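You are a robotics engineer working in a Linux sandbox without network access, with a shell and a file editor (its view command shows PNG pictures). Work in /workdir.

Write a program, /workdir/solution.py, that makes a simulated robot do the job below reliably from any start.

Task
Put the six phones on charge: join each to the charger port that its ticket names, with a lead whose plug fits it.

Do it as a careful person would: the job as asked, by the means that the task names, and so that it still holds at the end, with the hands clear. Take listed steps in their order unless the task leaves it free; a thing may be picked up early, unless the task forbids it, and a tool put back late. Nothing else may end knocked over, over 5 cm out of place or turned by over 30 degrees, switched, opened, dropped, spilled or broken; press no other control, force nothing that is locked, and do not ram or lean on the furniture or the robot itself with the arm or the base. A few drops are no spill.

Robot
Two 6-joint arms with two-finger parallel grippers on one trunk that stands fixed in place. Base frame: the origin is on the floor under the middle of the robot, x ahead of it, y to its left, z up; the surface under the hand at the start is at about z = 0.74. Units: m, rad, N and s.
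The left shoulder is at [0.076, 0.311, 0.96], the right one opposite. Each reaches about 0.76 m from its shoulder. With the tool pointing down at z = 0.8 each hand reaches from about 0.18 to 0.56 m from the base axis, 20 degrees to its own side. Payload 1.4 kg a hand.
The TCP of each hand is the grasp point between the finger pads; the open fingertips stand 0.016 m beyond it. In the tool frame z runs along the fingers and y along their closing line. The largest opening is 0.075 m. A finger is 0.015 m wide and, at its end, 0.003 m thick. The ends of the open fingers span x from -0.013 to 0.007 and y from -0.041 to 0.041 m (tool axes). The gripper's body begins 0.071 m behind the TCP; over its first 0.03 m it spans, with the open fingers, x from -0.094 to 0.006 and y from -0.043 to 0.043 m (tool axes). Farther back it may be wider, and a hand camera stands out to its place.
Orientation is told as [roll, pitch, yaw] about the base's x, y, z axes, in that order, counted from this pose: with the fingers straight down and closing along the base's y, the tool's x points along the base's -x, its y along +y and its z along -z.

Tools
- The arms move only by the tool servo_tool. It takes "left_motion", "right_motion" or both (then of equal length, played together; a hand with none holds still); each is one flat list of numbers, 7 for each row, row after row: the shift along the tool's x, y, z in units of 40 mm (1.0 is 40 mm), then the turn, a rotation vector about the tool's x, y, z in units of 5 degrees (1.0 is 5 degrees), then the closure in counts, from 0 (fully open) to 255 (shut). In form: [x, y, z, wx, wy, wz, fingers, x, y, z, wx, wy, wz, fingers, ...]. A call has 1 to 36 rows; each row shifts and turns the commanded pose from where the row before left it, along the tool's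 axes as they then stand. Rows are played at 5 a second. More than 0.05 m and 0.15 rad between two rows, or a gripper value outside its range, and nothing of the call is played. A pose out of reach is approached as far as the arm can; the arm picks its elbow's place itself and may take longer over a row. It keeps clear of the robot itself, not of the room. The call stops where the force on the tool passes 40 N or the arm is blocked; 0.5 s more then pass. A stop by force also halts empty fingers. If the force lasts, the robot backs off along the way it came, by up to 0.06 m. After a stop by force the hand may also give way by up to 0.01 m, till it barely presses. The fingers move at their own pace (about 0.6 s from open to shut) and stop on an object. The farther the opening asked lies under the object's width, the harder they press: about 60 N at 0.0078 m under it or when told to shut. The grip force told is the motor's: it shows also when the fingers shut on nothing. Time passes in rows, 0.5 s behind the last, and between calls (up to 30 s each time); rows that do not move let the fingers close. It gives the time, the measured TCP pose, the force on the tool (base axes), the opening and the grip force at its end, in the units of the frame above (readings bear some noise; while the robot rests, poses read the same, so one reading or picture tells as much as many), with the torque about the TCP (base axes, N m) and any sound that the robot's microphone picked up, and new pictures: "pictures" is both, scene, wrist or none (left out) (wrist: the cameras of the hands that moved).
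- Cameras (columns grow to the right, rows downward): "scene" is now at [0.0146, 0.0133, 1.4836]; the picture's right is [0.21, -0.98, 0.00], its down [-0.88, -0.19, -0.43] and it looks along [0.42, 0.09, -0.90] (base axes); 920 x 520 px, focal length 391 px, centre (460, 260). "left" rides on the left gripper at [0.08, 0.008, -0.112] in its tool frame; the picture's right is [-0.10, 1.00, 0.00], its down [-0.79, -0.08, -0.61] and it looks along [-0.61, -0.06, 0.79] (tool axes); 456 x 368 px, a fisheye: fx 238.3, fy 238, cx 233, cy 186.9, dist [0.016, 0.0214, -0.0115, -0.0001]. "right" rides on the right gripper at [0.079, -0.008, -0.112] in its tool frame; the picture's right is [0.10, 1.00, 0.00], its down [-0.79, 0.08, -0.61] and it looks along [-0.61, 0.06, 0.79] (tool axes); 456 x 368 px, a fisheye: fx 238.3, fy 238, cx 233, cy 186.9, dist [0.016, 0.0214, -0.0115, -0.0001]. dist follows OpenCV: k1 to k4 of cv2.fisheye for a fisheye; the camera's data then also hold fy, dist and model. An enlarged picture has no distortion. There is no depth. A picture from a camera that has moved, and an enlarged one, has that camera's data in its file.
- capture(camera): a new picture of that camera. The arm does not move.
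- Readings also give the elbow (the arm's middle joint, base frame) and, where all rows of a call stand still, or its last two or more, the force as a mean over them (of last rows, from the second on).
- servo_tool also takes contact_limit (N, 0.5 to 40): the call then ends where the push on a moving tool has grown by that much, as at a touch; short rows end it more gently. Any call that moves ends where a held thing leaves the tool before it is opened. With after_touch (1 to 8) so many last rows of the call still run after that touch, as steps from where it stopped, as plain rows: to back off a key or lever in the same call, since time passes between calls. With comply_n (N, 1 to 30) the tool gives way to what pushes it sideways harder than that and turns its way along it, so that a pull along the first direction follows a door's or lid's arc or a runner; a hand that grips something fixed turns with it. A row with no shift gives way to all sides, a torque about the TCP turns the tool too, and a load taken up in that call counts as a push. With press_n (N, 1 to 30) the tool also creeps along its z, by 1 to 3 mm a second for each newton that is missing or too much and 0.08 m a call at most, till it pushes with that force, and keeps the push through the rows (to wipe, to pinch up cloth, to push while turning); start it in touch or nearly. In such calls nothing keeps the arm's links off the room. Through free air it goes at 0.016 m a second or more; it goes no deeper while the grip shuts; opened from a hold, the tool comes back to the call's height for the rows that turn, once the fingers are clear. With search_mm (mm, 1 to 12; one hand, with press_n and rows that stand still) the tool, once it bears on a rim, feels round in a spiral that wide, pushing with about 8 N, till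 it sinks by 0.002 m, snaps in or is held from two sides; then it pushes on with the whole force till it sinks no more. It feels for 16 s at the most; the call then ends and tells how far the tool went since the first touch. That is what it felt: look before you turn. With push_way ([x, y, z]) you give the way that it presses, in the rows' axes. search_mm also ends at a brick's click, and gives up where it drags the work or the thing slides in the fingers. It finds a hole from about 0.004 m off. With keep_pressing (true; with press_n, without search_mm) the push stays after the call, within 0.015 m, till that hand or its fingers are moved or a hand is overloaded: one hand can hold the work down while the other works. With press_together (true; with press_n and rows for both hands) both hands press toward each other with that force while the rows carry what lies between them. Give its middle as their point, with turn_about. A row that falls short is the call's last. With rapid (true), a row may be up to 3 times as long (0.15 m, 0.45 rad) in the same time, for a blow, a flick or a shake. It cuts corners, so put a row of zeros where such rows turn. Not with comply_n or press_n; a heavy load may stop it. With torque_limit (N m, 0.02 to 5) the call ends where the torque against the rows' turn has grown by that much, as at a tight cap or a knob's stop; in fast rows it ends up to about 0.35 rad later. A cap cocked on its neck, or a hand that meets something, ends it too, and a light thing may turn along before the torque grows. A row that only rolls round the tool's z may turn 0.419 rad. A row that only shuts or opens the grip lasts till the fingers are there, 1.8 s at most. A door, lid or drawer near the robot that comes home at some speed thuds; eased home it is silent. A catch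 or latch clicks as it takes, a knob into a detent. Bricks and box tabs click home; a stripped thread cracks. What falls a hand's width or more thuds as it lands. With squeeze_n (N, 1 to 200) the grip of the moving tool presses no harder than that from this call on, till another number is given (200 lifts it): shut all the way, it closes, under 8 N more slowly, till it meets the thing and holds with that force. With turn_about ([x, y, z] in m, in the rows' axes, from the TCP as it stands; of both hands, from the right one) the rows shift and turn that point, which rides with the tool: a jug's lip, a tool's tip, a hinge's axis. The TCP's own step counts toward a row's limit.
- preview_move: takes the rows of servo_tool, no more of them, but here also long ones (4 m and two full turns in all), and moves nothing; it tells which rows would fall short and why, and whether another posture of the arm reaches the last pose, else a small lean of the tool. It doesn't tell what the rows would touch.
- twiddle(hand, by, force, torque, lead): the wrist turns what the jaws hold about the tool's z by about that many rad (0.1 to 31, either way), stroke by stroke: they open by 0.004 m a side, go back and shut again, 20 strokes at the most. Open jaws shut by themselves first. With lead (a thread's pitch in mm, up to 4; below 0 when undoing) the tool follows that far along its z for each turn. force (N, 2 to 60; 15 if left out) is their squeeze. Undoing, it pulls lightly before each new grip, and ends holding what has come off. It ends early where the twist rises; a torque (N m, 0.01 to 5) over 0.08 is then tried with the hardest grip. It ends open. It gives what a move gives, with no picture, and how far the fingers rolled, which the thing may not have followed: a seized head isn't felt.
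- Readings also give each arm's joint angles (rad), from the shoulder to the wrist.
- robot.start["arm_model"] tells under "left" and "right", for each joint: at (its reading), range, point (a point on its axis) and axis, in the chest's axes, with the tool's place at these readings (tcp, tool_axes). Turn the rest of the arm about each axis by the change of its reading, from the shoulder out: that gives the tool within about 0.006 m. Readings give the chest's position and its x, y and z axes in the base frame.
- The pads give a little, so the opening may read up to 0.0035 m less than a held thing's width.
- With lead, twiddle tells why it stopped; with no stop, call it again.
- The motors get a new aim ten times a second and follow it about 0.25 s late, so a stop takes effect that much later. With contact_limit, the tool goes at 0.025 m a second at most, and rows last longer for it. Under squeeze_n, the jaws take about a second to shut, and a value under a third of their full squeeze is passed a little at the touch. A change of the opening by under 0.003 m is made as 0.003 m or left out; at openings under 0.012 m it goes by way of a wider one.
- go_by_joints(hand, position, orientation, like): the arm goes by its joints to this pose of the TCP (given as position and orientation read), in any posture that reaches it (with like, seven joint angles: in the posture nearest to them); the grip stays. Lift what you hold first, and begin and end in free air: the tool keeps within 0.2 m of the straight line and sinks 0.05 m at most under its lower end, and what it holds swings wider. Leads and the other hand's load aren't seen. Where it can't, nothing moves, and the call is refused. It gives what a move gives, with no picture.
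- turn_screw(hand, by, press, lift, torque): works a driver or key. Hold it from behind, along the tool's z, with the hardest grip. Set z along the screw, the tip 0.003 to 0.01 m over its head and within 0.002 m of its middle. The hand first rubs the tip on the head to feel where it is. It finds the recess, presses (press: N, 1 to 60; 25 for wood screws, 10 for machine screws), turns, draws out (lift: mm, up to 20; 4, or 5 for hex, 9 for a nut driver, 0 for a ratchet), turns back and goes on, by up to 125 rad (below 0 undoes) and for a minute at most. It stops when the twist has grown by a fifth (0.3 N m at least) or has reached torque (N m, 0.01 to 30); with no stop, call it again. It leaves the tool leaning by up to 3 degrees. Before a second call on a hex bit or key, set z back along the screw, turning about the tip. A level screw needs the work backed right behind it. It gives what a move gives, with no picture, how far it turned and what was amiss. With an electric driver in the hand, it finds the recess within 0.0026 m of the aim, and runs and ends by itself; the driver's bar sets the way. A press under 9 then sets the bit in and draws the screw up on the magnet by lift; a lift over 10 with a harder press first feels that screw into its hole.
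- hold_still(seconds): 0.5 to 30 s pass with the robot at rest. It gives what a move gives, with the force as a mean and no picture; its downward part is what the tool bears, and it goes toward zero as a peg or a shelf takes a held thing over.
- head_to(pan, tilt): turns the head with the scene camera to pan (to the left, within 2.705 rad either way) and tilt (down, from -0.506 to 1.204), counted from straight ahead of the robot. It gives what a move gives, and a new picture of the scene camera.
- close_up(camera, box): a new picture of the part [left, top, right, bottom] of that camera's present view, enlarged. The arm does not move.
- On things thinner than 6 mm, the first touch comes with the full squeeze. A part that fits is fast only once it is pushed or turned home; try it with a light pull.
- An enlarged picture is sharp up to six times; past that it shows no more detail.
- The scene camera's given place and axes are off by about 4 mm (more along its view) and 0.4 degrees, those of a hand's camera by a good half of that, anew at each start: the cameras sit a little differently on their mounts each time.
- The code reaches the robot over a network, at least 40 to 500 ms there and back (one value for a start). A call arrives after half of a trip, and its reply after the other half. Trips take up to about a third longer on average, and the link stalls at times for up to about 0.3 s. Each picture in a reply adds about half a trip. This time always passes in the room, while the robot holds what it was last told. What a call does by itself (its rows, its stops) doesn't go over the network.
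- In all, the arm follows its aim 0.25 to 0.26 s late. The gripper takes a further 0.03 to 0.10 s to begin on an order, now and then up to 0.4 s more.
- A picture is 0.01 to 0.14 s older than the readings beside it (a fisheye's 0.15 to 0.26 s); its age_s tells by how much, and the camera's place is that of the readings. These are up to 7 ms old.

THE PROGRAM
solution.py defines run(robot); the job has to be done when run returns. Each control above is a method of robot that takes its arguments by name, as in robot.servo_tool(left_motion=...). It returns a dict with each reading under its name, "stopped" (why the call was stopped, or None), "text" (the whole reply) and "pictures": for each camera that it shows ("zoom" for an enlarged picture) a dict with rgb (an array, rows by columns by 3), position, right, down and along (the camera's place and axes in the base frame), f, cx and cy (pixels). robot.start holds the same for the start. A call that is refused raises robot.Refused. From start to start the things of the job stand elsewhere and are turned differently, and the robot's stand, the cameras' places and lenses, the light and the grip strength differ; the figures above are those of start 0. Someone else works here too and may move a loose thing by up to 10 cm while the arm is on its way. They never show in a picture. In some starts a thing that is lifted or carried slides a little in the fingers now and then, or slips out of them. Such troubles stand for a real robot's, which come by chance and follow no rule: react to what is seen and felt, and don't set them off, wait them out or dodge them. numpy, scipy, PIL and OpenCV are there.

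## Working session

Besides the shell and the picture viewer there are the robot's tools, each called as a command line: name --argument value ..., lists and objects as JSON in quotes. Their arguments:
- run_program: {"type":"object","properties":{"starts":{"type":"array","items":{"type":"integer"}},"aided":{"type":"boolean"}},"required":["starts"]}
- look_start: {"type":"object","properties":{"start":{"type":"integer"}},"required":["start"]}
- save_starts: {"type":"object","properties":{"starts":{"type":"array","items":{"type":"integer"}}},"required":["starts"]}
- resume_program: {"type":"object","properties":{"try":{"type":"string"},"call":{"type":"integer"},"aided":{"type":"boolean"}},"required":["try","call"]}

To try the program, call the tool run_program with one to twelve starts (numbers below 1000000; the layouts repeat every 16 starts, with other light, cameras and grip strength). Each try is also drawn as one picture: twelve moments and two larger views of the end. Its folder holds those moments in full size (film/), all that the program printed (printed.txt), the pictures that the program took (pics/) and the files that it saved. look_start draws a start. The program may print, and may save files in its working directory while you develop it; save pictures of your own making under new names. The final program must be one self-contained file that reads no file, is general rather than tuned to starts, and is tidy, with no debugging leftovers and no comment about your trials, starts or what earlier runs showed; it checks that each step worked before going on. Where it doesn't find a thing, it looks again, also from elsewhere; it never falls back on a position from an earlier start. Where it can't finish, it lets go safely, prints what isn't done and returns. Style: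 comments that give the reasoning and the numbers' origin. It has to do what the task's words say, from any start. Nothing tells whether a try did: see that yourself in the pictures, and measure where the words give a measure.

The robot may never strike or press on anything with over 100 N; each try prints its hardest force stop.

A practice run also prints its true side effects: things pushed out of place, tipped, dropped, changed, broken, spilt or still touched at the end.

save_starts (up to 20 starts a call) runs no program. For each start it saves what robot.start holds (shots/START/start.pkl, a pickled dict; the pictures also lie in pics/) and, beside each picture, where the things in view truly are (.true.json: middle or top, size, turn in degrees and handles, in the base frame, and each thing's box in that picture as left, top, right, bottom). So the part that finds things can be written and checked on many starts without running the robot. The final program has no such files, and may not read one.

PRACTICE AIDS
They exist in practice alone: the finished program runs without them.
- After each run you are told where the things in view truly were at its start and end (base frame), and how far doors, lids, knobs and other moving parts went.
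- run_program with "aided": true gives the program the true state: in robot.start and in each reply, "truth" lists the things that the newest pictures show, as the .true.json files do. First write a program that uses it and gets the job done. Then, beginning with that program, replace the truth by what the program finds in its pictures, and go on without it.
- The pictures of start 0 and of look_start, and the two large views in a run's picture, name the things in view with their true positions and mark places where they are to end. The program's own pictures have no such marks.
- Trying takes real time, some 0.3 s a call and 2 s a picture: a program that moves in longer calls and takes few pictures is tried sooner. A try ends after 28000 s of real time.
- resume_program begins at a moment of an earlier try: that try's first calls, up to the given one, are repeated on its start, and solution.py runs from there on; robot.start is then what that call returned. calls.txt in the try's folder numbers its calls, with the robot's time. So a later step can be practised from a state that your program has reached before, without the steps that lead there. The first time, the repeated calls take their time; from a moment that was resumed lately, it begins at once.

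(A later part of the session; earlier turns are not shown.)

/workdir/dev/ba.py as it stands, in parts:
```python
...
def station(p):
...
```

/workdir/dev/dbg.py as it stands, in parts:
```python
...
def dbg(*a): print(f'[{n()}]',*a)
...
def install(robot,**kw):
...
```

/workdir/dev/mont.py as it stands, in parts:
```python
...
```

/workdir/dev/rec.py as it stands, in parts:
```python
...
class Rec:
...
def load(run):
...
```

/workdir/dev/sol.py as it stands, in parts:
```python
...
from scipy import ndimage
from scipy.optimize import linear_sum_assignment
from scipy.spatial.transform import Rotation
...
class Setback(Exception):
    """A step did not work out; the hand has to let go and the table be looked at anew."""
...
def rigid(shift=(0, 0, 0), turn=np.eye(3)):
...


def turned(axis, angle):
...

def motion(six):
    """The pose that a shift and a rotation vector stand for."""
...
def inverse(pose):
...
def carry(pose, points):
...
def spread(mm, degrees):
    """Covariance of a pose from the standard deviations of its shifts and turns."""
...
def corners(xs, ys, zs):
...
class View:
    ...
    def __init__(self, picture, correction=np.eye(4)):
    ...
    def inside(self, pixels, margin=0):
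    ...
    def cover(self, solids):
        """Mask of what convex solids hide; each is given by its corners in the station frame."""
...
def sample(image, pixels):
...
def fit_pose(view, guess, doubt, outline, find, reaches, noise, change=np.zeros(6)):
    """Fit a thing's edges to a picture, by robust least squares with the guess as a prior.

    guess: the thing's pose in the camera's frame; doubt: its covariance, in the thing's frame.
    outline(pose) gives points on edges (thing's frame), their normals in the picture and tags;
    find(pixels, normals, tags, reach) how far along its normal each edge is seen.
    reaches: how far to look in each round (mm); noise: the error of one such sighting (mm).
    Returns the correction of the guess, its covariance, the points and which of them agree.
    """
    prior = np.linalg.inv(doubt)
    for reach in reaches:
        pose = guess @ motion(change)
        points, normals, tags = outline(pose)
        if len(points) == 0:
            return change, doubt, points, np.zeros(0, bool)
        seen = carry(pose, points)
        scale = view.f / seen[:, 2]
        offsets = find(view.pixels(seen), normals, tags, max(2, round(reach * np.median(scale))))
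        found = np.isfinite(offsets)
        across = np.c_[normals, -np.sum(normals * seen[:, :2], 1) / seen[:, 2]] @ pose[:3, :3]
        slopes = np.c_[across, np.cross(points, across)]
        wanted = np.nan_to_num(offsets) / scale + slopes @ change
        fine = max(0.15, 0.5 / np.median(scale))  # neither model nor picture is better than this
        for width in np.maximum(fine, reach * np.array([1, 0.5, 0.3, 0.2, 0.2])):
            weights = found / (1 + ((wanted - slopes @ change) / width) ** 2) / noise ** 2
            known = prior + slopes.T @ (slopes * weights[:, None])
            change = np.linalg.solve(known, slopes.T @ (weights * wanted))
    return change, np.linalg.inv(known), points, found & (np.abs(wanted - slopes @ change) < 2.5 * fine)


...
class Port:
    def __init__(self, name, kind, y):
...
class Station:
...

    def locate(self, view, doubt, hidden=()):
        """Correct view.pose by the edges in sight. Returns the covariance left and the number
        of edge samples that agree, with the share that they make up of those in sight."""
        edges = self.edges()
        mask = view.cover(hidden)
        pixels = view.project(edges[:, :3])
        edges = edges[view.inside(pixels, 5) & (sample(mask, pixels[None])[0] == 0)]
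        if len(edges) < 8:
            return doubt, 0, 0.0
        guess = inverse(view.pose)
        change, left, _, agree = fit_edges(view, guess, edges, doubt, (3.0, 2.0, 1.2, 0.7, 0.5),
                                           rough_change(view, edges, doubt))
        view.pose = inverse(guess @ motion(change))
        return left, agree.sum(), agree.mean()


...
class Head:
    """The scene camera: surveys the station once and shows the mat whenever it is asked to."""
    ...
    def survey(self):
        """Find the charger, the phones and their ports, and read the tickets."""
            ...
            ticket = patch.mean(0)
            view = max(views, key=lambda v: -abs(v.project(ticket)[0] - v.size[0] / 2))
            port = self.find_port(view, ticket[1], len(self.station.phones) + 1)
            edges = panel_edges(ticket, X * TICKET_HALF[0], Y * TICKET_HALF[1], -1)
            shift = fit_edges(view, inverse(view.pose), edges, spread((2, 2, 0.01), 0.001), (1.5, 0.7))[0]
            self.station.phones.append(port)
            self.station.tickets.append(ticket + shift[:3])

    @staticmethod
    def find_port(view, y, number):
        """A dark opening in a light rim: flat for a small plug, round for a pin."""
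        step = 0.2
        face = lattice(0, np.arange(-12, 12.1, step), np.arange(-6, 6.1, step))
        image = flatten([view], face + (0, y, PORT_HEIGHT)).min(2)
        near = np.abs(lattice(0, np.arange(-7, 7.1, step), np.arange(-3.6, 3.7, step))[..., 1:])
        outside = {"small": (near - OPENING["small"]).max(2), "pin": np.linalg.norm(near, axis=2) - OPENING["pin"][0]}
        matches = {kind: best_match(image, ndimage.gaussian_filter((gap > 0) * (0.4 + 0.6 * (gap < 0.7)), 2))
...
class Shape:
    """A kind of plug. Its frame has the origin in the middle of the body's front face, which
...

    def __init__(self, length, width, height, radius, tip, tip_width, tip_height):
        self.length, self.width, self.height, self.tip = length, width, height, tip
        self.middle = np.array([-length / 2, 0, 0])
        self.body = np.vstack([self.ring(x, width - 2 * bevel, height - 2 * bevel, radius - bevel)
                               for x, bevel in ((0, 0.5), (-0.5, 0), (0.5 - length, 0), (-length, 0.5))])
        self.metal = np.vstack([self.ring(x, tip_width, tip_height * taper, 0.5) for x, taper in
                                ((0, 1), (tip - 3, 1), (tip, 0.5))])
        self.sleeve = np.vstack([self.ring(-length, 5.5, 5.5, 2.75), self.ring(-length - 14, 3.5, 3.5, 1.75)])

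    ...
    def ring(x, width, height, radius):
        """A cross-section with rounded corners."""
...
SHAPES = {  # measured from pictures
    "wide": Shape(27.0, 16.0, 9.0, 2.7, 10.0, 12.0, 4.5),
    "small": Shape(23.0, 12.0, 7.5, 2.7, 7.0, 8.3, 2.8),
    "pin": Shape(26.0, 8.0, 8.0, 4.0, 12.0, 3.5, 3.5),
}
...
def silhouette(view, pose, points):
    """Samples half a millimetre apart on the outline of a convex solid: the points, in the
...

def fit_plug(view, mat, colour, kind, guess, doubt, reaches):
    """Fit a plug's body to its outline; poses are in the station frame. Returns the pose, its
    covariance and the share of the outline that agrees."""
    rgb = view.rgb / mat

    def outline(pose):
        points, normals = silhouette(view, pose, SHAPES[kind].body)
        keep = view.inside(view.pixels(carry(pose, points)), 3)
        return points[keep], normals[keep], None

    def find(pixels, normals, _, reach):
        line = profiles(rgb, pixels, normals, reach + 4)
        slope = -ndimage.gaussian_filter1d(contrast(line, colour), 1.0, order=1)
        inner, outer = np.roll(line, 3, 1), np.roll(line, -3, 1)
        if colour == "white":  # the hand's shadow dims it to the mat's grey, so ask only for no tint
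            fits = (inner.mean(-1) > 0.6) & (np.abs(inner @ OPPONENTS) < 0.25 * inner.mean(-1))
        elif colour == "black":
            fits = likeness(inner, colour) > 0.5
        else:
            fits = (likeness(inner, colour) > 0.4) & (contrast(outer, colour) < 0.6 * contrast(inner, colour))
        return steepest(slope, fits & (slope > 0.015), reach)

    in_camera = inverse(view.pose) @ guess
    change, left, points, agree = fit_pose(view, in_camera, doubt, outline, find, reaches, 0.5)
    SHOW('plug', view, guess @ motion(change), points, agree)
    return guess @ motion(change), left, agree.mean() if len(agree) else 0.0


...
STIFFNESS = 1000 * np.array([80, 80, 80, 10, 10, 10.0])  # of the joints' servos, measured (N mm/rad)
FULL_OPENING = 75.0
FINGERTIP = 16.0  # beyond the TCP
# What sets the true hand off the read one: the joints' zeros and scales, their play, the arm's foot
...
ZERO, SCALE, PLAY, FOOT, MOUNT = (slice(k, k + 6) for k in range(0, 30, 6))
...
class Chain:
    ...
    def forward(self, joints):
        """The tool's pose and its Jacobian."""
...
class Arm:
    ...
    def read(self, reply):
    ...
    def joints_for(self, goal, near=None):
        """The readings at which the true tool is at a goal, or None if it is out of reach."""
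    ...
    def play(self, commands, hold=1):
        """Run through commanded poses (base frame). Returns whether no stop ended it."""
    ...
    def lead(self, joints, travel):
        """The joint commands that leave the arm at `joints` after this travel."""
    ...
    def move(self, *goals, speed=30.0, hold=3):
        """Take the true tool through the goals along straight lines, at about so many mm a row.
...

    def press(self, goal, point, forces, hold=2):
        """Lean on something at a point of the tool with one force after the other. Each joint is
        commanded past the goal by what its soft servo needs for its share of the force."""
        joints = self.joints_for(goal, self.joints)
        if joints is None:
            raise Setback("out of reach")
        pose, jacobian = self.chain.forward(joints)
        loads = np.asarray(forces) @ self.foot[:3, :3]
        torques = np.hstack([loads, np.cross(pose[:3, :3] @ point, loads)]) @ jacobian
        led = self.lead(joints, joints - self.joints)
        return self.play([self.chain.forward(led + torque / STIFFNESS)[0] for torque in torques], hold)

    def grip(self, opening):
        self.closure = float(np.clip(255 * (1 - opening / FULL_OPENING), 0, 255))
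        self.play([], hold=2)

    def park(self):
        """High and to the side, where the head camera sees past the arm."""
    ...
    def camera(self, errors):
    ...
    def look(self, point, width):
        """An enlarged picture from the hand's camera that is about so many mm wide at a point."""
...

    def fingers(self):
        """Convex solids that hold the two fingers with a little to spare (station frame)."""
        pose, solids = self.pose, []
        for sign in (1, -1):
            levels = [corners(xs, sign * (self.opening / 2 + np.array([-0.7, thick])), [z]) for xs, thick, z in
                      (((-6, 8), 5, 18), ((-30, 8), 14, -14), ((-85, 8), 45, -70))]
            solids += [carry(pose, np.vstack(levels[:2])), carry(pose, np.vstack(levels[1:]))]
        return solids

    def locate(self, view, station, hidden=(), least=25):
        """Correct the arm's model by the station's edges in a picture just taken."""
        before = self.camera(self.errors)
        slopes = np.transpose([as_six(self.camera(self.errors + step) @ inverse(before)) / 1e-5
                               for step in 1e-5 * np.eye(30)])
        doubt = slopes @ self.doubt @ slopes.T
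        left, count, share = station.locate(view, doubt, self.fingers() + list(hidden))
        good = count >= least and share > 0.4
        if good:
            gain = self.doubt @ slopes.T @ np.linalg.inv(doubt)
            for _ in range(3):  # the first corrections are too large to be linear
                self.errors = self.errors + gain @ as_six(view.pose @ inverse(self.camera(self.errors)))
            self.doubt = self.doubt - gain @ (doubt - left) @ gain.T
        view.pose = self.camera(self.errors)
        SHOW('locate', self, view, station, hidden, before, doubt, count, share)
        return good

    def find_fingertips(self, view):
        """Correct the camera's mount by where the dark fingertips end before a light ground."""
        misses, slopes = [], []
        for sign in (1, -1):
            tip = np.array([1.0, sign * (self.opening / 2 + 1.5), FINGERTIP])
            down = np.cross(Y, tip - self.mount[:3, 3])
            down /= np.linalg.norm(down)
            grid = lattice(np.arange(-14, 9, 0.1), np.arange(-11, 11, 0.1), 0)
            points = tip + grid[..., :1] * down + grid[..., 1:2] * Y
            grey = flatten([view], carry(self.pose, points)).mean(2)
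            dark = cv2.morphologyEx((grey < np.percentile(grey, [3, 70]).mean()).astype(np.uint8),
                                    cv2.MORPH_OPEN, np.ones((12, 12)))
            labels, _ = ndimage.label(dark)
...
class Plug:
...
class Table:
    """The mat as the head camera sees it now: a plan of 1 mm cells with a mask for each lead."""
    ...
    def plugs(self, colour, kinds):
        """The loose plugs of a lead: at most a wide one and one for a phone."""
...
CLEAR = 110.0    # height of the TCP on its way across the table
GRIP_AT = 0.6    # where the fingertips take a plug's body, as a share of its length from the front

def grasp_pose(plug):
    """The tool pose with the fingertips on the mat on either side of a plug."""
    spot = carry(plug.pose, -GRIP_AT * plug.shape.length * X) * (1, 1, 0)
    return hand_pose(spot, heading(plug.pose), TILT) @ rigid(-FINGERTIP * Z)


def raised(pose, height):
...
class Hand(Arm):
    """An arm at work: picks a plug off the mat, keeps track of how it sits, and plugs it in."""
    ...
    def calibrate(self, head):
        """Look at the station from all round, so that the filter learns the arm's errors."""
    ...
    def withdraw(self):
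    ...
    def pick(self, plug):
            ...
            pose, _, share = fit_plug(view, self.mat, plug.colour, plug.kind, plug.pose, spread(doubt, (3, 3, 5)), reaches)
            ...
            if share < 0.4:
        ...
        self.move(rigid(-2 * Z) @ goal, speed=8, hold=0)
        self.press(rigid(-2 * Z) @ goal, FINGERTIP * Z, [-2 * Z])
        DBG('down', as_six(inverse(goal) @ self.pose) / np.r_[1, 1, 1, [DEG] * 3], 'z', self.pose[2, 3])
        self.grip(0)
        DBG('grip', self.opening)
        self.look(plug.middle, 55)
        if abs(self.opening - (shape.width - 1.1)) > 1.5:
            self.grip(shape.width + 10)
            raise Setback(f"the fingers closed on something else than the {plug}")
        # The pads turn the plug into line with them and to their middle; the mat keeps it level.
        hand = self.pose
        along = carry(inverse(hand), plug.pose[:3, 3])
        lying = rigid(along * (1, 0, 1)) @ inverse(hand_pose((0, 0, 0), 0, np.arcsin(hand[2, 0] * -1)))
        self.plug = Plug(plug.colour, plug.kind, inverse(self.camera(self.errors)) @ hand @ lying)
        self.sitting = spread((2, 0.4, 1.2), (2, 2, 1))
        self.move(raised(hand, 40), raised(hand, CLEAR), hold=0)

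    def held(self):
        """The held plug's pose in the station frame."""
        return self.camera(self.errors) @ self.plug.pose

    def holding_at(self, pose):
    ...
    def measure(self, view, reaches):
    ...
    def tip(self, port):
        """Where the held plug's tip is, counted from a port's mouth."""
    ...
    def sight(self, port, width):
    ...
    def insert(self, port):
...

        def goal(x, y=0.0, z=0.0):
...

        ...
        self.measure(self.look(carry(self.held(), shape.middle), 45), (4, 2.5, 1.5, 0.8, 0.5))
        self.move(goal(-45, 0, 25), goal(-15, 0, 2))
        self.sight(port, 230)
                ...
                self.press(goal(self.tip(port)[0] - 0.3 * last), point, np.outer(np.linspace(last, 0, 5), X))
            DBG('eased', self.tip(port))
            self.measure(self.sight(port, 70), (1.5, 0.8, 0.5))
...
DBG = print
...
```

View /workdir/v/a.png

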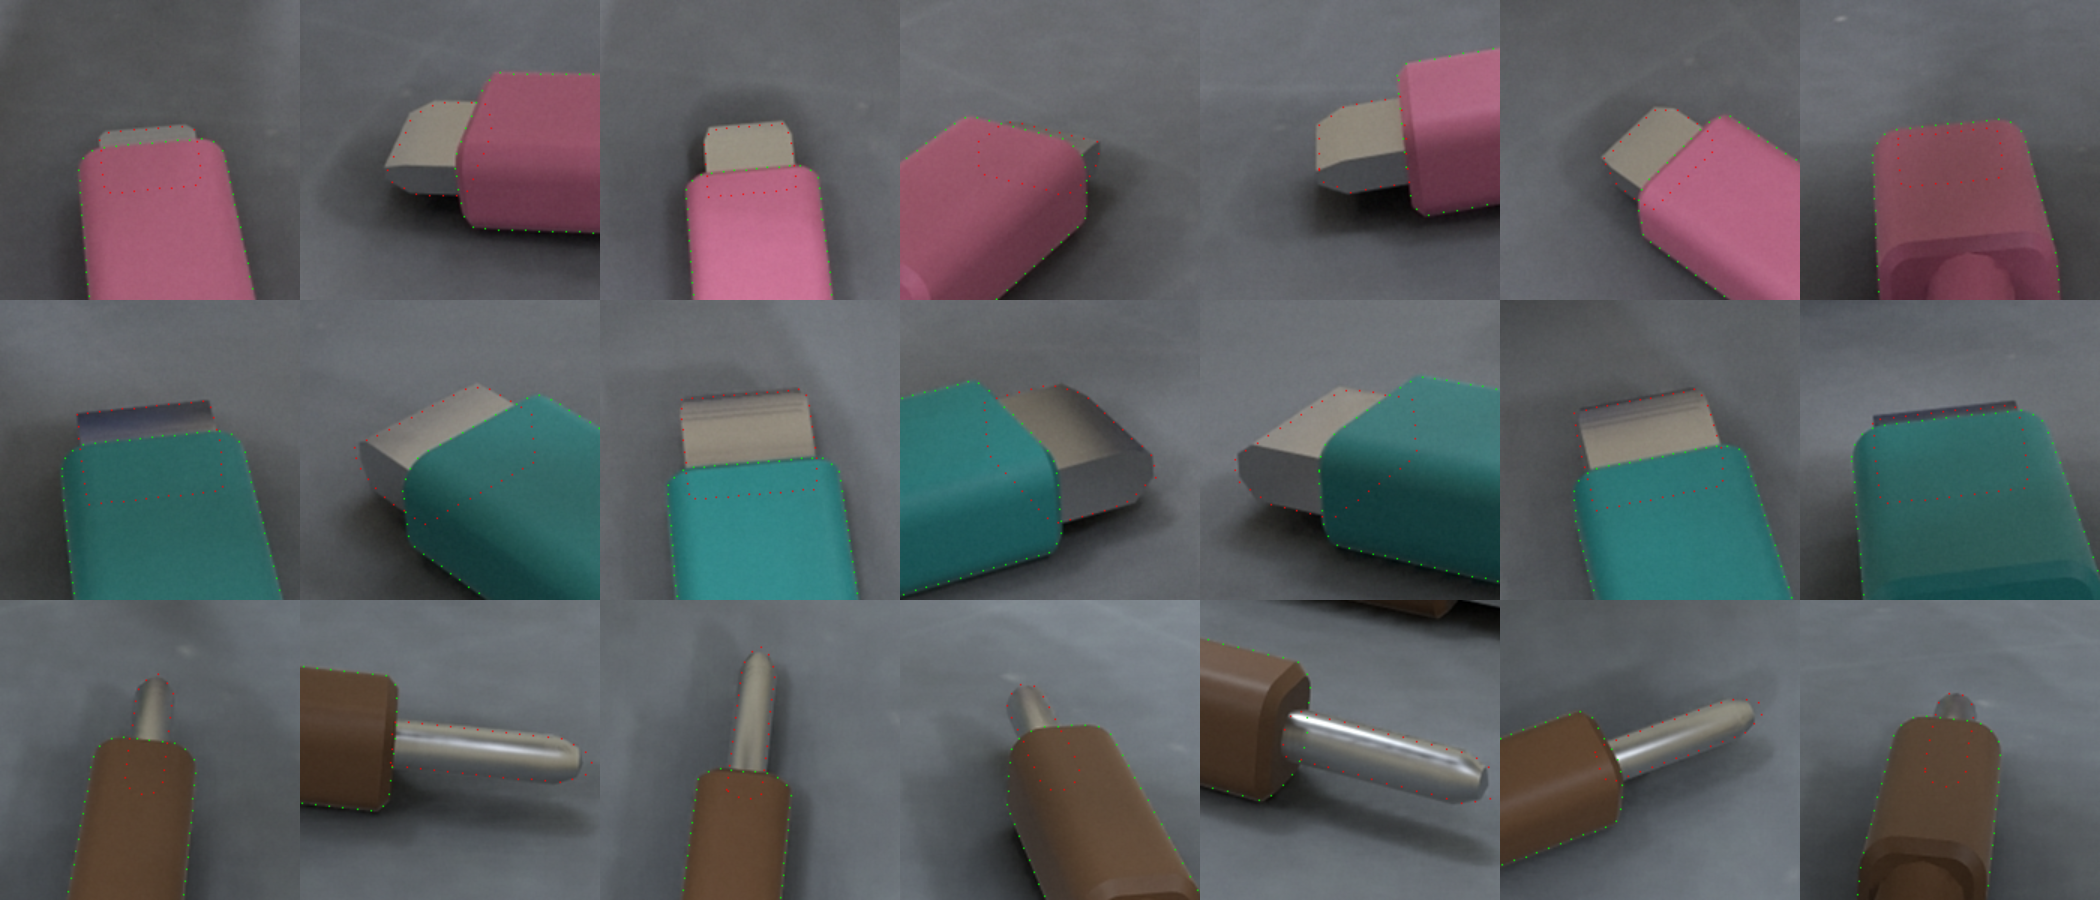

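```bash
cd /workdir && python3 - <<'EOF'
def sub(p,a,b):
    s=open(p).read(); assert a in s,(p,a); open(p,'w').write(s.replace(a,b))
p='src/d_plugs.py'; s=open(p).read()
a=s.index('    def __init__(self, length'); b=s.index('    @staticmethod')
s=s[:a]+'''    def __init__(self, length, width, height, tip, tip_width, tip_height):
        self.length, self.width, self.height, self.tip = length, width, height, tip
        self.middle = np.array([-length / 2, 0, 0])
        self.body = np.vstack([self.ring(x, width - 2 * bevel, height - 2 * bevel, 0.3 * height - bevel)
                               for x, bevel in ((0, 0.75), (-0.75, 0), (0.75 - length, 0), (-length, 0.75))])
        self.metal = np.vstack([self.ring(x, tip_width, tip_height * taper, 0.2) for x, taper in
                                ((0, 1), (tip - 2, 1), (tip, 0.4))])
        self.sleeve = np.vstack([self.ring(-length, 6, 6, 3), self.ring(-length - 14, 4, 4, 2)])

'''+s[b:]
a=s.index('    "wide": Shape'); b=s.index('}\n',a)
s=s[:a]+'''    "wide": Shape(28.0, 16.0, 9.0, 9.0, 12.0, 4.8),
    "small": Shape(23.0, 12.0, 7.4, 6.0, 8.0, 2.6),
    "pin": Shape(23.0, 8.1, 8.1, 13.4, 3.0, 3.0),
'''+s[b:]
s=s.replace('''def fit_plug(view, mat, colour, kind, guess, doubt, reaches):''','''def fit_plug(view, mat, colour, kind, guess, doubt, reaches, hidden=()):''')
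s=s.replace('''    rgb = view.rgb / mat

    def outline(pose):
        points, normals = silhouette(view, pose, SHAPES[kind].body)
        keep = view.inside(view.pixels(carry(pose, points)), 3)
''','''    rgb, mask, shape = view.rgb / mat, view.cover(hidden), SHAPES[kind]

    def outline(pose):
        points, normals = silhouette(view, pose, shape.body)
        pixels = view.pixels(carry(pose, points))
        sleeve = cv2.convexHull(view.pixels(carry(pose, shape.sleeve)).astype(np.float32))
        keep = view.inside(pixels, 3) & (sample(mask, pixels[None])[0] == 0)
        keep &= [cv2.pointPolygonTest(sleeve, pixel, False) < 0 for pixel in pixels]
''')
open(p,'w').write(s)

p='src/a_geom.py'
sub(p,'''    prior = np.linalg.inv(doubt)
    for reach in reaches:
        pose = guess @ motion(change)''','''    # A seventh unknown is how far blur and glare push all edges outwards.
    prior, change = np.linalg.inv(block_diag(doubt, 0.08 ** 2)), np.r_[change, 0]
    for reach in reaches:
        pose = guess @ motion(change[:6])''')
sub(p,"return change, doubt, points, np.zeros(0, bool)","return change[:6], doubt, points, np.zeros(0, bool)")
sub(p,'''        slopes = np.c_[across, np.cross(points, across)]
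        wanted = np.nan_to_num(offsets) / scale + slopes @ change
''','''        slopes = np.c_[across, np.cross(points, across), np.ones(len(points))]
        wanted = np.nan_to_num(offsets) / scale + slopes[:, :6] @ change[:6]
''')
sub(p,"    return change, np.linalg.inv(known), points, found & (np.abs(wanted - slopes @ change) < 2.5 * fine)",
"    agree = found & (np.abs(wanted - slopes @ change) < 2.5 * fine)\n    return change[:6], np.linalg.inv(known)[:6, :6], points, agree")
sub(p,"from scipy.optimize","from scipy.linalg import block_diag\nfrom scipy.optimize")

p='src/e_arm.py'
sub(p,"FINGERTIP = 16.0  # beyond the TCP","FINGERTIP = np.array([5.8, 0, 16.0])  # the fingers end at their rear edge (tool frame)")
sub(p,"tip = np.array([1.0, sign * (self.opening / 2 + 1.5), FINGERTIP])","tip = FINGERTIP + Y * sign * (self.opening / 2 + 2.15)")
s=open(p).read()
a=s.index('    def press(self'); b=s.index('    def grip(self')
s=s[:a]+'''    def press(self, goal, point, forces, towards=None, hold=0):
        """Lean on something at a point of the tool with one force after the other. Each joint is
        commanded past the goal by what its soft servo needs for its share of the force, and by its
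        lag on the way from the present pose to the goal, or on to another pose."""
        joints, aim = (self.joints_for(pose, self.joints) for pose in (goal, goal if towards is None else towards))
        if joints is None or aim is None:
            raise Setback("out of reach")
        pose, jacobian = self.chain.forward(joints)
        loads = np.asarray(forces) @ self.foot[:3, :3]
        torques = np.hstack([loads, np.cross(pose[:3, :3] @ point, loads)]) @ jacobian
        led = self.lead(joints, aim - self.joints)
        return self.play([self.chain.forward(led + torque / STIFFNESS)[0] for torque in torques], hold)

'''+s[b:]
a=s.index('    def fingers(self'); b=s.index('    def locate(self')
s=s[:a]+'''    def fingers(self, spare=0.5):
        """Convex solids that hold the two fingers, with so many mm to spare (station frame)."""
        pose, solids = self.pose, []
        for sign in (1, -1):
            levels = [corners((front, 6.5), sign * (self.opening / 2 + np.array([0.5 - spare, thick + spare])), [z])
                      for front, thick, z in ((1, 3.6, 16 + spare), (-22, 8.5, -3), (-30, 13, -14), (-85, 45, -70))]
            solids += [carry(pose, np.vstack(levels[k:k + 2])) for k in range(3)]
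        return solids

'''+s[b:]
s=s.replace("self.fingers() + list(hidden)","self.fingers(0.7 + 2 * np.sqrt(self.doubt[MOUNT, MOUNT][0, 0]) * (self.doubt[MOUNT, MOUNT][0, 0] > 1)) + list(hidden)")
open(p,'w').write(s)

p='src/g_hand.py'
sub(p,"GRIP_AT = 0.6 ","GRIP_AT = 0.65")
sub(p,"rigid(-FINGERTIP * Z)","rigid(-FINGERTIP)")
sub(p,"FINGERTIP * Z, [-2 * Z])","FINGERTIP, [-2 * Z], hold=2)")
sub(p,"'z', self.pose[2, 3])","'z', carry(self.pose, FINGERTIP)[2])")
s=open(p).read()
a=s.index('        self.look(plug.middle, 55)'); b=s.index('    def held(self')
s=s[:a]+'''        if abs(self.opening - (shape.width - 1.1)) > 1.5:
            self.grip(shape.width + 10)
            raise Setback(f"the fingers closed on something else than the {plug}")
        # The pads turn the plug into line with them and to their middle, and the fingertips are on the mat.
        hand = self.pose
        pitch = -np.arcsin(plug.pose[2, 0])
        spot = carry(hand, carry(inverse(hand), plug.middle) * (1, 0, 1))
        spot[2] = carry(hand, FINGERTIP)[2] + shape.height / 2 + abs(pitch) * shape.length / 2
        lying = rigid(spot) @ turned(Z, np.arctan2(-hand[0, 1], hand[1, 1])) @ turned(Y, pitch) @ rigid(-shape.middle)
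        self.plug = Plug(plug.colour, plug.kind, inverse(self.camera(self.errors)) @ lying)
        self.sitting = spread((2, 0.3, 0.6), (2, 1.5, 1))
        self.measure(self.look(plug.middle, 45), (4, 2.5, 1.5, 0.8, 0.5))
        self.move(raised(hand, 40), raised(hand, CLEAR), hold=0)

'''+s[b:]
s=s.replace("guess, doubt, reaches)\n        DBG('in hand","guess, doubt, reaches, self.fingers(0.1))\n        DBG('in hand")
a=s.index('        self.move(goal(-45')
b=s.index("            DBG('eased'")
s=s[:a]+'''        self.move(goal(-45, 0, 25), goal(-15, 0, 0))
        self.sight(port, 230)
        for attempt in range(4):
            self.move(goal(-4.5, 0, -4.5), speed=6, hold=1)
            DBG('before', self.tip(port))
            point = carry(inverse(self.pose) @ self.held(), shape.tip * X)
            self.press(self.pose, point, np.outer([1, 1.5, 2, 2.5], X), hold=1)
            DBG('touch', self.tip(port))
            self.measure(self.sight(port, 70), (1.5, 0.8, 0.5))
            DBG('seen', self.tip(port))
            ray = self.tip(port) + port.place - self.camera(self.errors)[:3, 3]
            self.plug.pose = inverse(self.camera(self.errors)) @ rigid(-ray * self.tip(port)[0] / ray[0]) @ self.held()
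            DBG('on face', self.tip(port))
            for k in range(6):
                if abs(self.tip(port)[1]) < 0.35:
                    break
                self.press(goal(0, 0, self.tip(port)[2]), point, [2.5 * X])
                DBG('side', self.tip(port))
            for rise in np.arange(self.tip(port)[2], 6, 0.8):
                self.press(goal(0, 0, rise), point, [2.5 * X], goal(0, 0, rise + 3))
                DBG('rise %.1f' % rise, self.tip(port))
                if self.tip(port)[0] > 1.5 or self.tip(port)[2] > 2.5:
                    break
            self.sight(port, 70)
            DBG('mouth', self.tip(port))
            last = 2.5
            for force in (5, 8, 11, 14, 17):
                ok = self.press(goal(self.tip(port)[0] + 2), point, np.outer(np.linspace(last, force, 3)[1:], X))
                last = force
                DBG('push', force, self.tip(port), [l for l in self.robot.last['text'].split('\\n') if 'sound' in l or 'click' in l])
                if not ok:
                    break
            if ok:
                self.press(goal(self.tip(port)[0] - 0.3 * last), point, np.outer(np.linspace(last, 0, 5), X))
'''+s[b:]
open(p,'w').write(s)
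EOF
cat > solution.py <<'EOF'
import sys,time; sys.path.insert(0,'/workdir/dev')
from sol import *
from rec import Rec
import dbg
def run(robot):
    robot=Rec(robot); dbg.install(robot); t0=time.time()
    hands=[Hand(robot,s) for s in ('left','right')]
    for a in hands: a.park()
    h=Head(robot); h.survey()
    for a in hands: a.calibrate(h); a.withdraw()
    print('T',time.time()-t0)
    for col,kind,a,port in (('pink','small',hands[0],h.station.phones[2]),('black','pin',hands[0],h.station.phones[1]),('white','wide',hands[1],h.station.charger[0])):
        T=Table(h,[(-140,215),(-140,-215)])
        T.plugs(col,list(SHAPES))
        p=T.plugs(col,[kind])[0]
        try: a.pick(p); a.insert(port)
        except Setback as e: print('SETBACK',e); a.grip(30)
        a.withdraw(); print('T',time.time()-t0)
    Table(h,[(-140,215),(-140,-215)])
    for k in range(25): print()
EOF
python3 dev/build.py
```

```text
(no output)
```

run_program --starts '[3]'

```text
start 3: the program crashed; ended at 203 s after 164 calls; force stops 1, the hardest at 40 N; side effects: none; picture: runs/023_start3/film.png
truly, at the start (base frame, m): white lead middle [0.354, 0.02, 0.744]; white wide plug middle [0.498, -0.008, 0.744], turned -109.0 degrees; white small plug middle [0.477, -0.046, 0.744], turned -106.0 degrees; black lead middle [0.358, 0.369, 0.742]; black wide plug middle [0.498, 0.394, 0.744], turned -88.0 degrees; black pin plug middle [0.504, 0.352, 0.744], turned -88.0 degrees; yellow lead middle [0.301, -0.305, 0.742]; yellow wide plug middle [0.407, -0.209, 0.744], turned -56.0 degrees; yellow small plug middle [0.431, -0.244, 0.744], turned -56.0 degrees; teal lead middle [0.331, 0.234, 0.742]; teal wide plug middle [0.469, 0.198, 0.744], turned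 -113.0 degrees; teal small plug middle [0.453, 0.159, 0.744], turned -113.0 degrees; pink lead middle [0.296, 0.034, 0.743]; pink wide plug middle [0.428, 0.087, 0.744], turned -77.0 degrees; pink small plug middle [0.44, 0.049, 0.744], turned -76.0 degrees; brown lead middle [0.261, -0.032, 0.742]
truly, at the end (base frame, m): white lead middle [0.357, 0.028, 0.744]; white wide plug middle [0.498, -0.008, 0.744], turned -108.0 degrees; white small plug middle [0.477, -0.046, 0.744], turned -106.0 degrees; black lead middle [0.377, 0.322, 0.747]; black wide plug middle [0.498, 0.393, 0.744], turned -86.0 degrees; black pin plug middle [0.535, 0.272, 0.772], turned -90.0 degrees; yellow lead middle [0.301, -0.305, 0.742]; yellow wide plug middle [0.407, -0.209, 0.744], turned -56.0 degrees; yellow small plug middle [0.431, -0.244, 0.744], turned -56.0 degrees; teal lead middle [0.331, 0.234, 0.742]; teal wide plug middle [0.469, 0.198, 0.744], turned -113.0 degrees; teal small plug middle [0.453, 0.159, 0.744], turned -113.0 degrees; pink lead middle [0.367, 0.135, 0.749]; pink wide plug middle [0.436, 0.094, 0.744], turned -136.0 degrees; pink small plug middle [0.532, 0.185, 0.772], turned -90.0 degrees; brown lead middle [0.298, 0.007, 0.742]
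19 0.63 2.01 1.46 0.73]
[142] seen [1.55 0.05 3.73]
[142] on face [-0.    0.14  4.46]
[143] rise 4.5 [0.15 0.52 5.61]
[144] locate left at [-24. 252.  43.] n 0 share 0.00 d [-0.  0.  0.] [0. 0. 0.] sig [1.23 1.13 1.2 ]
[144] mouth [-0.33  0.66  5.71]
[145] push 5 [ 0.72 -0.16  4.18] []
[146] push 8 [1.94 0.72 4.84] []
[147] push 11 [ 3.36 -0.19  5.19] []
[148] push 14 [4.58 0.38 5.6 ] []
[149] push 17 [9.08 0.03 6.32] []
[150] eased [ 4.65 -0.14  3.23]
[151] locate left at [-19. 251.  41.] n 0 share 0.00 d [0. 0. 0.] [0. 0. 0.] sig [1.24 1.15 1.23]
[151] in hand share 0.29 [ 0.02  0.03 -0.01 -0.02 -0.01 -0.01] sd [1.2  0.18 0.65 2.03 1.54 0.74]
[151] RESULT black pin plug 2 [4.43 0.3  3.27] short by 9.0
[152] before [ 4.19 -0.99  4.34]
[153] touch [ 4.91 -0.61  4.59]
[154] locate left at [-19. 251.  41.] n 0 share 0.00 d [-0. -0.  0.] [0. 0. 0.] sig [1.23 1.15 1.22]
[154] in hand share 0.34 [ 0.03  0.03  0.01 -0.02 -0.01  0.  ] sd [1.21 0.18 0.64 2.05 1.62 0.75]
[154] seen [ 4.86 -0.38  4.5 ]
[154] on face [-0.   -0.1   6.66]
[155] locate left at [-19. 251.  41.] n 0 share 0.00 d [-0.  0.  0.] [0. 0. 0.] sig [1.23 1.15 1.22]
[155] mouth [ 0.   -0.1   6.66]
[156] push 5 [0.93 0.51 6.34] []
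[157] push 8 [2.35 0.4  6.87] []
[158] push 11 [3.37 0.68 7.62] []
[159] push 14 [4.07 0.32 7.92] []
[160] push 17 [4.89 0.37 8.43] []
[161] eased [ 0.2  -0.52  5.12]
[162] locate left at [-19. 250.  40.] n 0 share 0.00 d [-0.  0.  0.] [0. 0. 0.] sig [1.25 1.15 1.24]
[162] in hand share 0.26 [ 0.04  0.05 -0.   -0.02 -0.02 -0.02] sd [1.24 0.19 0.66 2.07 1.69 0.77]
[162] RESULT black pin plug 3 [-0.14 -0.46  5.13] short by 13.5
SETBACK the black pin plug does not go into phone 2 from the left
[164] stopped: stopped in row 6 (left hand): the force on the tool passed its limit at 40 N (the readings are from after the stop); the commanded pose is now the measured one
Traceback (most recent call last):
  File "solution.py", line 18, in run
    a.withdraw(); print('T',time.time()-t0)
    ~~~~~~~~~~^^
  File "/workdir/dev/sol.py", line 928, in withdraw
    self.move(raised(self.pose, CLEAR), hold=0)
    ~~~~~~~~~^^^^^^^^^^^^^^^^^^^^^^^^^^^^^^^^^^
  File "/workdir/dev/sol.py", line 723, in move
    raise Setback("the arm was stopped")
sol.Setback: the arm was stopped
```

```bash
cd /workdir && R=runs/023_start3; grep -v "^$" $R/printed.txt | sed -n '4p;11p;17,135p' | cut -c1-170
```

```text
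[12] tips left [-1.2   2.73 -1.2   1.33] mount [ 2.01  1.64 -1.7 ] [-0.    0.07  0.04]
[25] locate right at [-53.   2.  56.] n 127 share 1.00 d [ 0.01  0.03 -0.04] [ 0.   -0.02  0.  ] sig [0.22 0.19 0.28]
T 27.65476894378662
[35] pink [('wide', 1.5, [-117.0, 66.0], 13), ('small', 1.5, [-104.0, 28.0], 14), ('pin', 0.81, [-104.0, 28.0], 26), ('small', 0.78, [-114.0, 67.0], 25), ('wide', 0.75, [
[35] pink [('small', 1.5, [-104.0, 28.0], 14), ('small', 0.78, [-114.0, 67.0], 25)]
[37] locate left at [-120.   25.   54.] n 196 share 1.00 d [1.33 0.44 0.32] [-0.05 -0.08 -0.01] sig [1.18 1.3  1.21]
[38] see pink small plug share 1.00 [-1.48  0.01  0.2  -0.06  3.12 -0.16]
[40] see pink small plug share 1.00 [ 0.11  2.12  0.3  -0.43  1.2   0.01]
[43] down [ 1.83 -0.51  1.13 -0.01  0.07  0.06] z -1.894547502961128
[44] grip 11.0
[45] in hand share 0.98 [ 2.47  0.06  0.75 -0.07 -1.21 -0.23] sd [1.11 0.18 0.47 1.47 0.9  0.79]
[48] in hand share 0.90 [-0.04 -0.01  0.08  0.04 -0.3   0.02] sd [1.11 0.16 0.48 1.21 0.8  0.71]
[50] locate left at [-48. 162.  41.] n 151 share 1.00 d [-0.78 -1.58  0.2 ] [-0.05  0.03 -0.18] sig [1.34 1.19 1.25]
[51] before [-7.99 -0.85 -6.18]
[52] touch [-0.45 -3.28 -1.7 ]
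[53] locate left at [-29. 163.  39.] n 12 share 1.00 d [-0.73 -0.03 -0.8 ] [ 0.03  0.14 -0.02] sig [1.26 0.97 1.26]
[53] in hand share 0.96 [-0.02 -0.01  0.03 -0.06 -0.14 -0.01] sd [1.12 0.16 0.48 1.06 0.77 0.65]
[53] seen [-1.61 -2.95 -2.36]
[53] on face [ 0.   -3.04 -3.02]
[54] side [ 1.25 -3.05 -1.95]
[55] side [ 1.47 -2.04 -1.97]
[56] side [ 1.59 -2.23 -1.46]
[57] side [ 1.6  -2.12 -1.25]
[58] side [ 1.6  -2.12 -1.14]
[59] side [ 1.6  -2.12 -1.14]
[60] rise -1.1 [ 1.71 -1.74 -0.46]
[61] locate left at [-28. 165.  42.] n 0 share 0.00 d [ 0. -0.  0.] [0. 0. 0.] sig [1.18 0.93 1.11]
[61] mouth [ 1.59 -1.34 -0.18]
[62] push 5 [ 2.12 -1.24 -0.59] []
[63] push 8 [ 3.17 -1.28 -0.01] []
[64] push 11 [ 3.99 -1.39  0.6 ] []
[65] push 14 [ 5.13 -1.3   0.86] []
[66] push 17 [ 6.17 -1.05  1.68] []
[67] eased [ 1.23 -3.59  0.17]
[68] locate left at [-28. 163.  43.] n 0 share 0.00 d [0. 0. 0.] [0. 0. 0.] sig [1.22 1.1  1.19]
[68] in hand share 0.92 [-0.08 -0.03  0.06 -0.01 -0.36 -0.05] sd [1.13 0.16 0.49 0.98 0.77 0.63]
[68] RESULT pink small plug 0 [ 0.8  -3.31  0.18] short by 5.2
[69] before [-4.66  1.12 -5.87]
[70] touch [ 1.45 -0.77 -3.13]
[71] locate left at [-29. 165.  38.] n 17 share 1.00 d [-0.74 -0.49 -0.73] [-0.01  0.11 -0.07] sig [1.24 1.13 1.2 ]
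[71] in hand share 0.92 [-0.04 -0.02  0.04 -0.01 -0.16 -0.05] sd [1.14 0.16 0.5  0.92 0.77 0.6 ]
[71] seen [ 0.13 -0.86 -3.76]
[71] on face [-0.   -0.86 -3.7 ]
[72] side [ 0.83 -1.08 -1.92]
[73] side [ 0.95 -1.1  -1.32]
[74] side [ 1.58 -1.12 -0.46]
[75] side [ 1.6  -1.03 -0.03]
[76] side [ 1.61 -1.05  0.07]
[77] side [ 1.52 -0.88  0.39]
[78] rise 0.4 [ 1.73 -0.89  0.69]
[79] locate left at [-27. 165.  43.] n 0 share 0.00 d [-0.  0.  0.] [0. 0. 0.] sig [1.16 0.83 1.08]
[79] mouth [ 1.47 -0.76  0.78]
[80] push 5 [ 2.67 -0.63 -0.33] []
[81] push 8 [ 3.8  -0.33  0.07] []
[82] push 11 [5.14 0.07 0.72] []
[83] push 14 [7.41 0.31 1.33] []
[84] push 17 [12.17  0.4   3.17] []
[85] eased [ 7.08 -1.97 -0.57]
[86] locate left at [-22. 165.  42.] n 0 share 0.00 d [0. 0. 0.] [0. 0. 0.] sig [1.21 1.1  1.21]
[86] in hand share 0.84 [ 0.1  -0.04  0.19 -0.   -0.59 -0.07] sd [1.16 0.17 0.52 0.94 0.85 0.62]
[86] RESULT pink small plug 1 [ 6.81 -1.57 -0.16] short by -0.8
T 78.36629033088684
[93] black [('pin', 1.46, [-43.0, 331.0], 1), ('wide', 1.44, [-47.0, 372.0], 2), ('small', 1.31, [-43.0, 330.0], 1), ('pin', 1.15, [-37.0, 331.0], 2), ('pin', 0.87, [-192
[93] black [('pin', 1.46, [-43.0, 331.0], 1), ('pin', 1.15, [-37.0, 331.0], 2), ('pin', 0.87, [-192.0, 366.0], 179)]
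[95] locate left at [-62. 334.  53.] n 79 share 1.00 d [-0.13  1.27  0.77] [-0.1  -0.07  0.09] sig [1.38 1.39 1.37]
[96] see black pin plug share 0.92 [-0.01  0.72 -0.3  -1.55 -0.5   1.19]
[98] see black pin plug share 0.94 [-0.22 -1.8  -0.32 -0.6   0.32 -0.29]
[101] down [ 1.98  0.36  1.23 -0.05  0.15  0.02] z -2.064569665987868
[102] grip 7.2
[103] in hand share 0.69 [ 1.17  0.11  0.23 -0.29 -0.44 -0.04] sd [1.03 0.19 0.52 1.97 1.3  0.79]
[106] in hand share 0.94 [ 0.16  0.02  0.03 -0.1  -0.02  0.18] sd [1.01 0.17 0.52 1.92 1.1  0.64]
[108] locate left at [-51. 251.  41.] n 63 share 0.74 d [-0.   -0.4   0.25] [-0.11  0.02 -0.02] sig [1.24 1.11 1.11]
[109] before [-7.7  -0.15 -5.88]
[110] touch [ 0.45 -2.29 -1.31]
[111] locate left at [-33. 250.  40.] n 0 share 0.00 d [-0. -0.  0.] [0. 0. 0.] sig [1.22 0.81 1.14]
[111] in hand share 0.34 [-0.02  0.03 -0.03 -0.05 -0.12 -0.  ] sd [1.04 0.18 0.54 1.93 1.12 0.66]
[111] seen [ 0.24 -1.76 -1.46]
[111] on face [-0.   -1.75 -1.35]
[112] side [ 0.43 -0.95 -1.41]
[113] side [ 0.41 -0.85 -1.38]
[114] side [ 0.7  -0.88 -0.53]
[115] side [ 0.81 -1.09 -0.14]
[116] side [ 0.81 -0.83 -0.03]
[117] side [ 0.71 -0.92  0.17]
[118] rise 0.2 [ 0.82 -0.63  0.57]
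[119] rise 1.0 [ 1.65 -0.83  1.32]
[120] locate left at [-31. 251.  44.] n 0 share 0.00 d [-0.  0.  0.] [0. 0. 0.] sig [1.22 0.99 1.16]
[120] mouth [ 1.63 -0.55  2.28]
[121] push 5 [ 5.23 -0.6   1.88] []
[122] push 8 [ 9.83 -0.35  3.03] []
[123] push 11 [11.31 -0.31  2.93] []
[124] push 14 [12.27 -0.79  3.44] []
[125] push 17 [13.41 -0.4   3.92] []
[126] eased [ 9.19 -0.62  1.92]
[127] locate left at [-24. 251.  45.] n 0 share 0.00 d [-0.  0.  0.] [0. 0. 0.] sig [1.23 1.07 1.2 ]
[127] in hand share 0.29 [ 0.04  0.03 -0.01 -0.01  0.08  0.04] sd [1.08 0.18 0.57 1.95 1.22 0.68]
[127] RESULT black pin plug 0 [ 8.74 -0.28  2.21] short by 4.7
[128] before [ 6.94 -1.79  1.93]
[129] touch [ 8.51 -2.15  2.52]
[130] locate left at [-25. 250.  43.] n 0 share 0.00 d [-0. -0.  0.] [0. 0. 0.] sig [1.22 1.09 1.18]
[130] in hand share 0.37 [0.09 0.03 0.04 0.01 0.15 0.05] sd [1.1  0.18 0.58 1.97 1.28 0.69]
[130] seen [ 8.42 -1.55  2.62]
[130] on face [-0.   -1.06  6.31]
[131] side [0.52 0.52 5.55]
[132] side [ 0.51 -0.34  6.47]
[133] locate left at [-24. 251.  44.] n 0 share 0.00 d [-0.  0.  0.] [0. 0. 0.] sig [1.23 1.12 1.2 ]
[133] mouth [ 0.39 -0.07  6.25]
[134] push 5 [1.5  0.16 5.47] []
[135] push 8 [ 2.52 -0.04  5.99] []
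[136] push 11 [3.96 0.14 6.29] []
[137] push 14 [4.87 0.27 6.96] []
[138] stopped: stopped in row 2 (left hand): the arm was blocked; the commanded pose is now the measured one
[138] push 17 [ 2.29 -0.01  5.95] []
[138] eased [ 2.29 -0.01  5.95]
[139] locate left at [-23. 252.  44.] n 0 share 0.00 d [0. 0. 0.] [0. 0. 0.] sig [1.23 1.13 1.21]
[139] in hand share 0.19 [ 0.01  0.05 -0.03 -0.01  0.01  0.03] sd [1.14 0.2  0.61 1.99 1.38 0.72]
[139] RESULT black pin plug 1 [1.63 0.38 5.74] short by 11.8
[140] before [ 0.74 -1.23  2.21]
[141] touch [ 1.78 -0.55  3.78]
[142] locate left at [-23. 251.  42.] n 0 share 0.00 d [-0.  0.  0.] [0. 0. 0.] sig [1.23 1.13 1.2 ]
[142] in hand share 0.32 [ 0.04  0.03  0.   -0.03 -0.02  0.  ] sd [1.17 0.19 0.63 2.01 1.46 0.73]
```

```bash
cd /workdir && R=runs/023_start3; python3 - <<'EOF'
import sys; sys.path.insert(0,'dev')
from rec import *
log=load('runs/023_start3')
for i in (84,85,87,88,125,149,160,161,163,164):
    n,kw,r=log[i]; print(i,n,{k:r.get('left_'+k) for k in ('position','orientation','force','grip_width','grasp_force')},[k for k in r if not k.startswith(('left','right','chest','head'))],r['text'].split('\n')[0][:100])
EOF
python3 dev/mont.py -c 4 v/a.png $R/ov/00{53a_loc,71a_loc,79a_loc,86a_plug}.jpg $R/ov/0{098a_plug,103a_plug,106a_plug,108a_loc,111a_loc,111a_plug,127a_loc,162a_loc}.jpg
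```

```text
84 servo_tool {'position': [0.5227, 0.1855, 0.7901], 'orientation': [-0.07, -0.576, 0.099], 'force': [-22.8, 0.8, 1.2], 'grip_width': 0.011, 'grasp_force': 50.7} ['stopped', 'text', 'time', 'heard', 'pictures'] time: 111.2
85 servo_tool {'position': [0.5178, 0.1832, 0.7868], 'orientation': [-0.068, -0.557, 0.087], 'force': [0.7, 0.1, -0.4], 'grip_width': 0.011, 'grasp_force': 50.7} ['stopped', 'text', 'time', 'pictures'] time: 112.8
87 servo_tool {'position': [0.5147, 0.1831, 0.7856], 'orientation': [-0.068, -0.543, 0.086], 'force': [-1.4, 0.6, 1.0], 'grip_width': 0.0201, 'grasp_force': 0.0} ['stopped', 'text', 'time', 'pictures'] time: 114.2
88 servo_tool {'position': [0.5059, 0.1836, 0.8147], 'orientation': [-0.066, -0.539, 0.084], 'force': [4.5, -0.2, -1.8], 'grip_width': 0.0201, 'grasp_force': 0.1} ['stopped', 'text', 'time', 'pictures'] time: 116.8
125 servo_tool {'position': [0.52, 0.2723, 0.7901], 'orientation': [-0.049, -0.509, 0.077], 'force': [-25.5, 0.5, 3.8], 'grip_width': 0.0072, 'grasp_force': 49.7} ['stopped', 'text', 'time', 'pictures'] time: 159.6
149 servo_tool {'position': [0.5252, 0.2721, 0.7875], 'orientation': [-0.051, -0.527, 0.075], 'force': [-24.4, 0.1, 2.5], 'grip_width': 0.0072, 'grasp_force': 49.6} ['stopped', 'text', 'time', 'heard', 'stops so far', 'pictures'] time: 183.3
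160 servo_tool {'position': [0.5258, 0.2721, 0.7875], 'orientation': [-0.049, -0.515, 0.075], 'force': [-26.3, 0.7, 6.1], 'grip_width': 0.0072, 'grasp_force': 49.6} ['stopped', 'text', 'time', 'stops so far', 'pictures'] time: 194.0
161 servo_tool {'position': [0.5212, 0.2712, 0.7844], 'orientation': [-0.044, -0.496, 0.067], 'force': [-3.7, -0.9, 9.7], 'grip_width': 0.0072, 'grasp_force': 50.1} ['stopped', 'text', 'time', 'stops so far', 'pictures'] time: 195.6
163 servo_tool {'position': [0.5238, 0.2708, 0.7832], 'orientation': [-0.042, -0.508, 0.066], 'force': [-2.7, 0.2, 7.4], 'grip_width': 0.0243, 'grasp_force': 0.0} ['stopped', 'text', 'time', 'stops so far', 'pictures'] time: 201.7
164 servo_tool {'position': [0.5231, 0.2709, 0.7867], 'orientation': [-0.04, -0.494, 0.065], 'force': [1.8, 1.3, -1.0], 'grip_width': 0.0255, 'grasp_force': 0.1} ['stopped', 'text', 'time', 'stops so far', 'stopped in row 6 (left hand)', 'pictures'] time: 203.4
```

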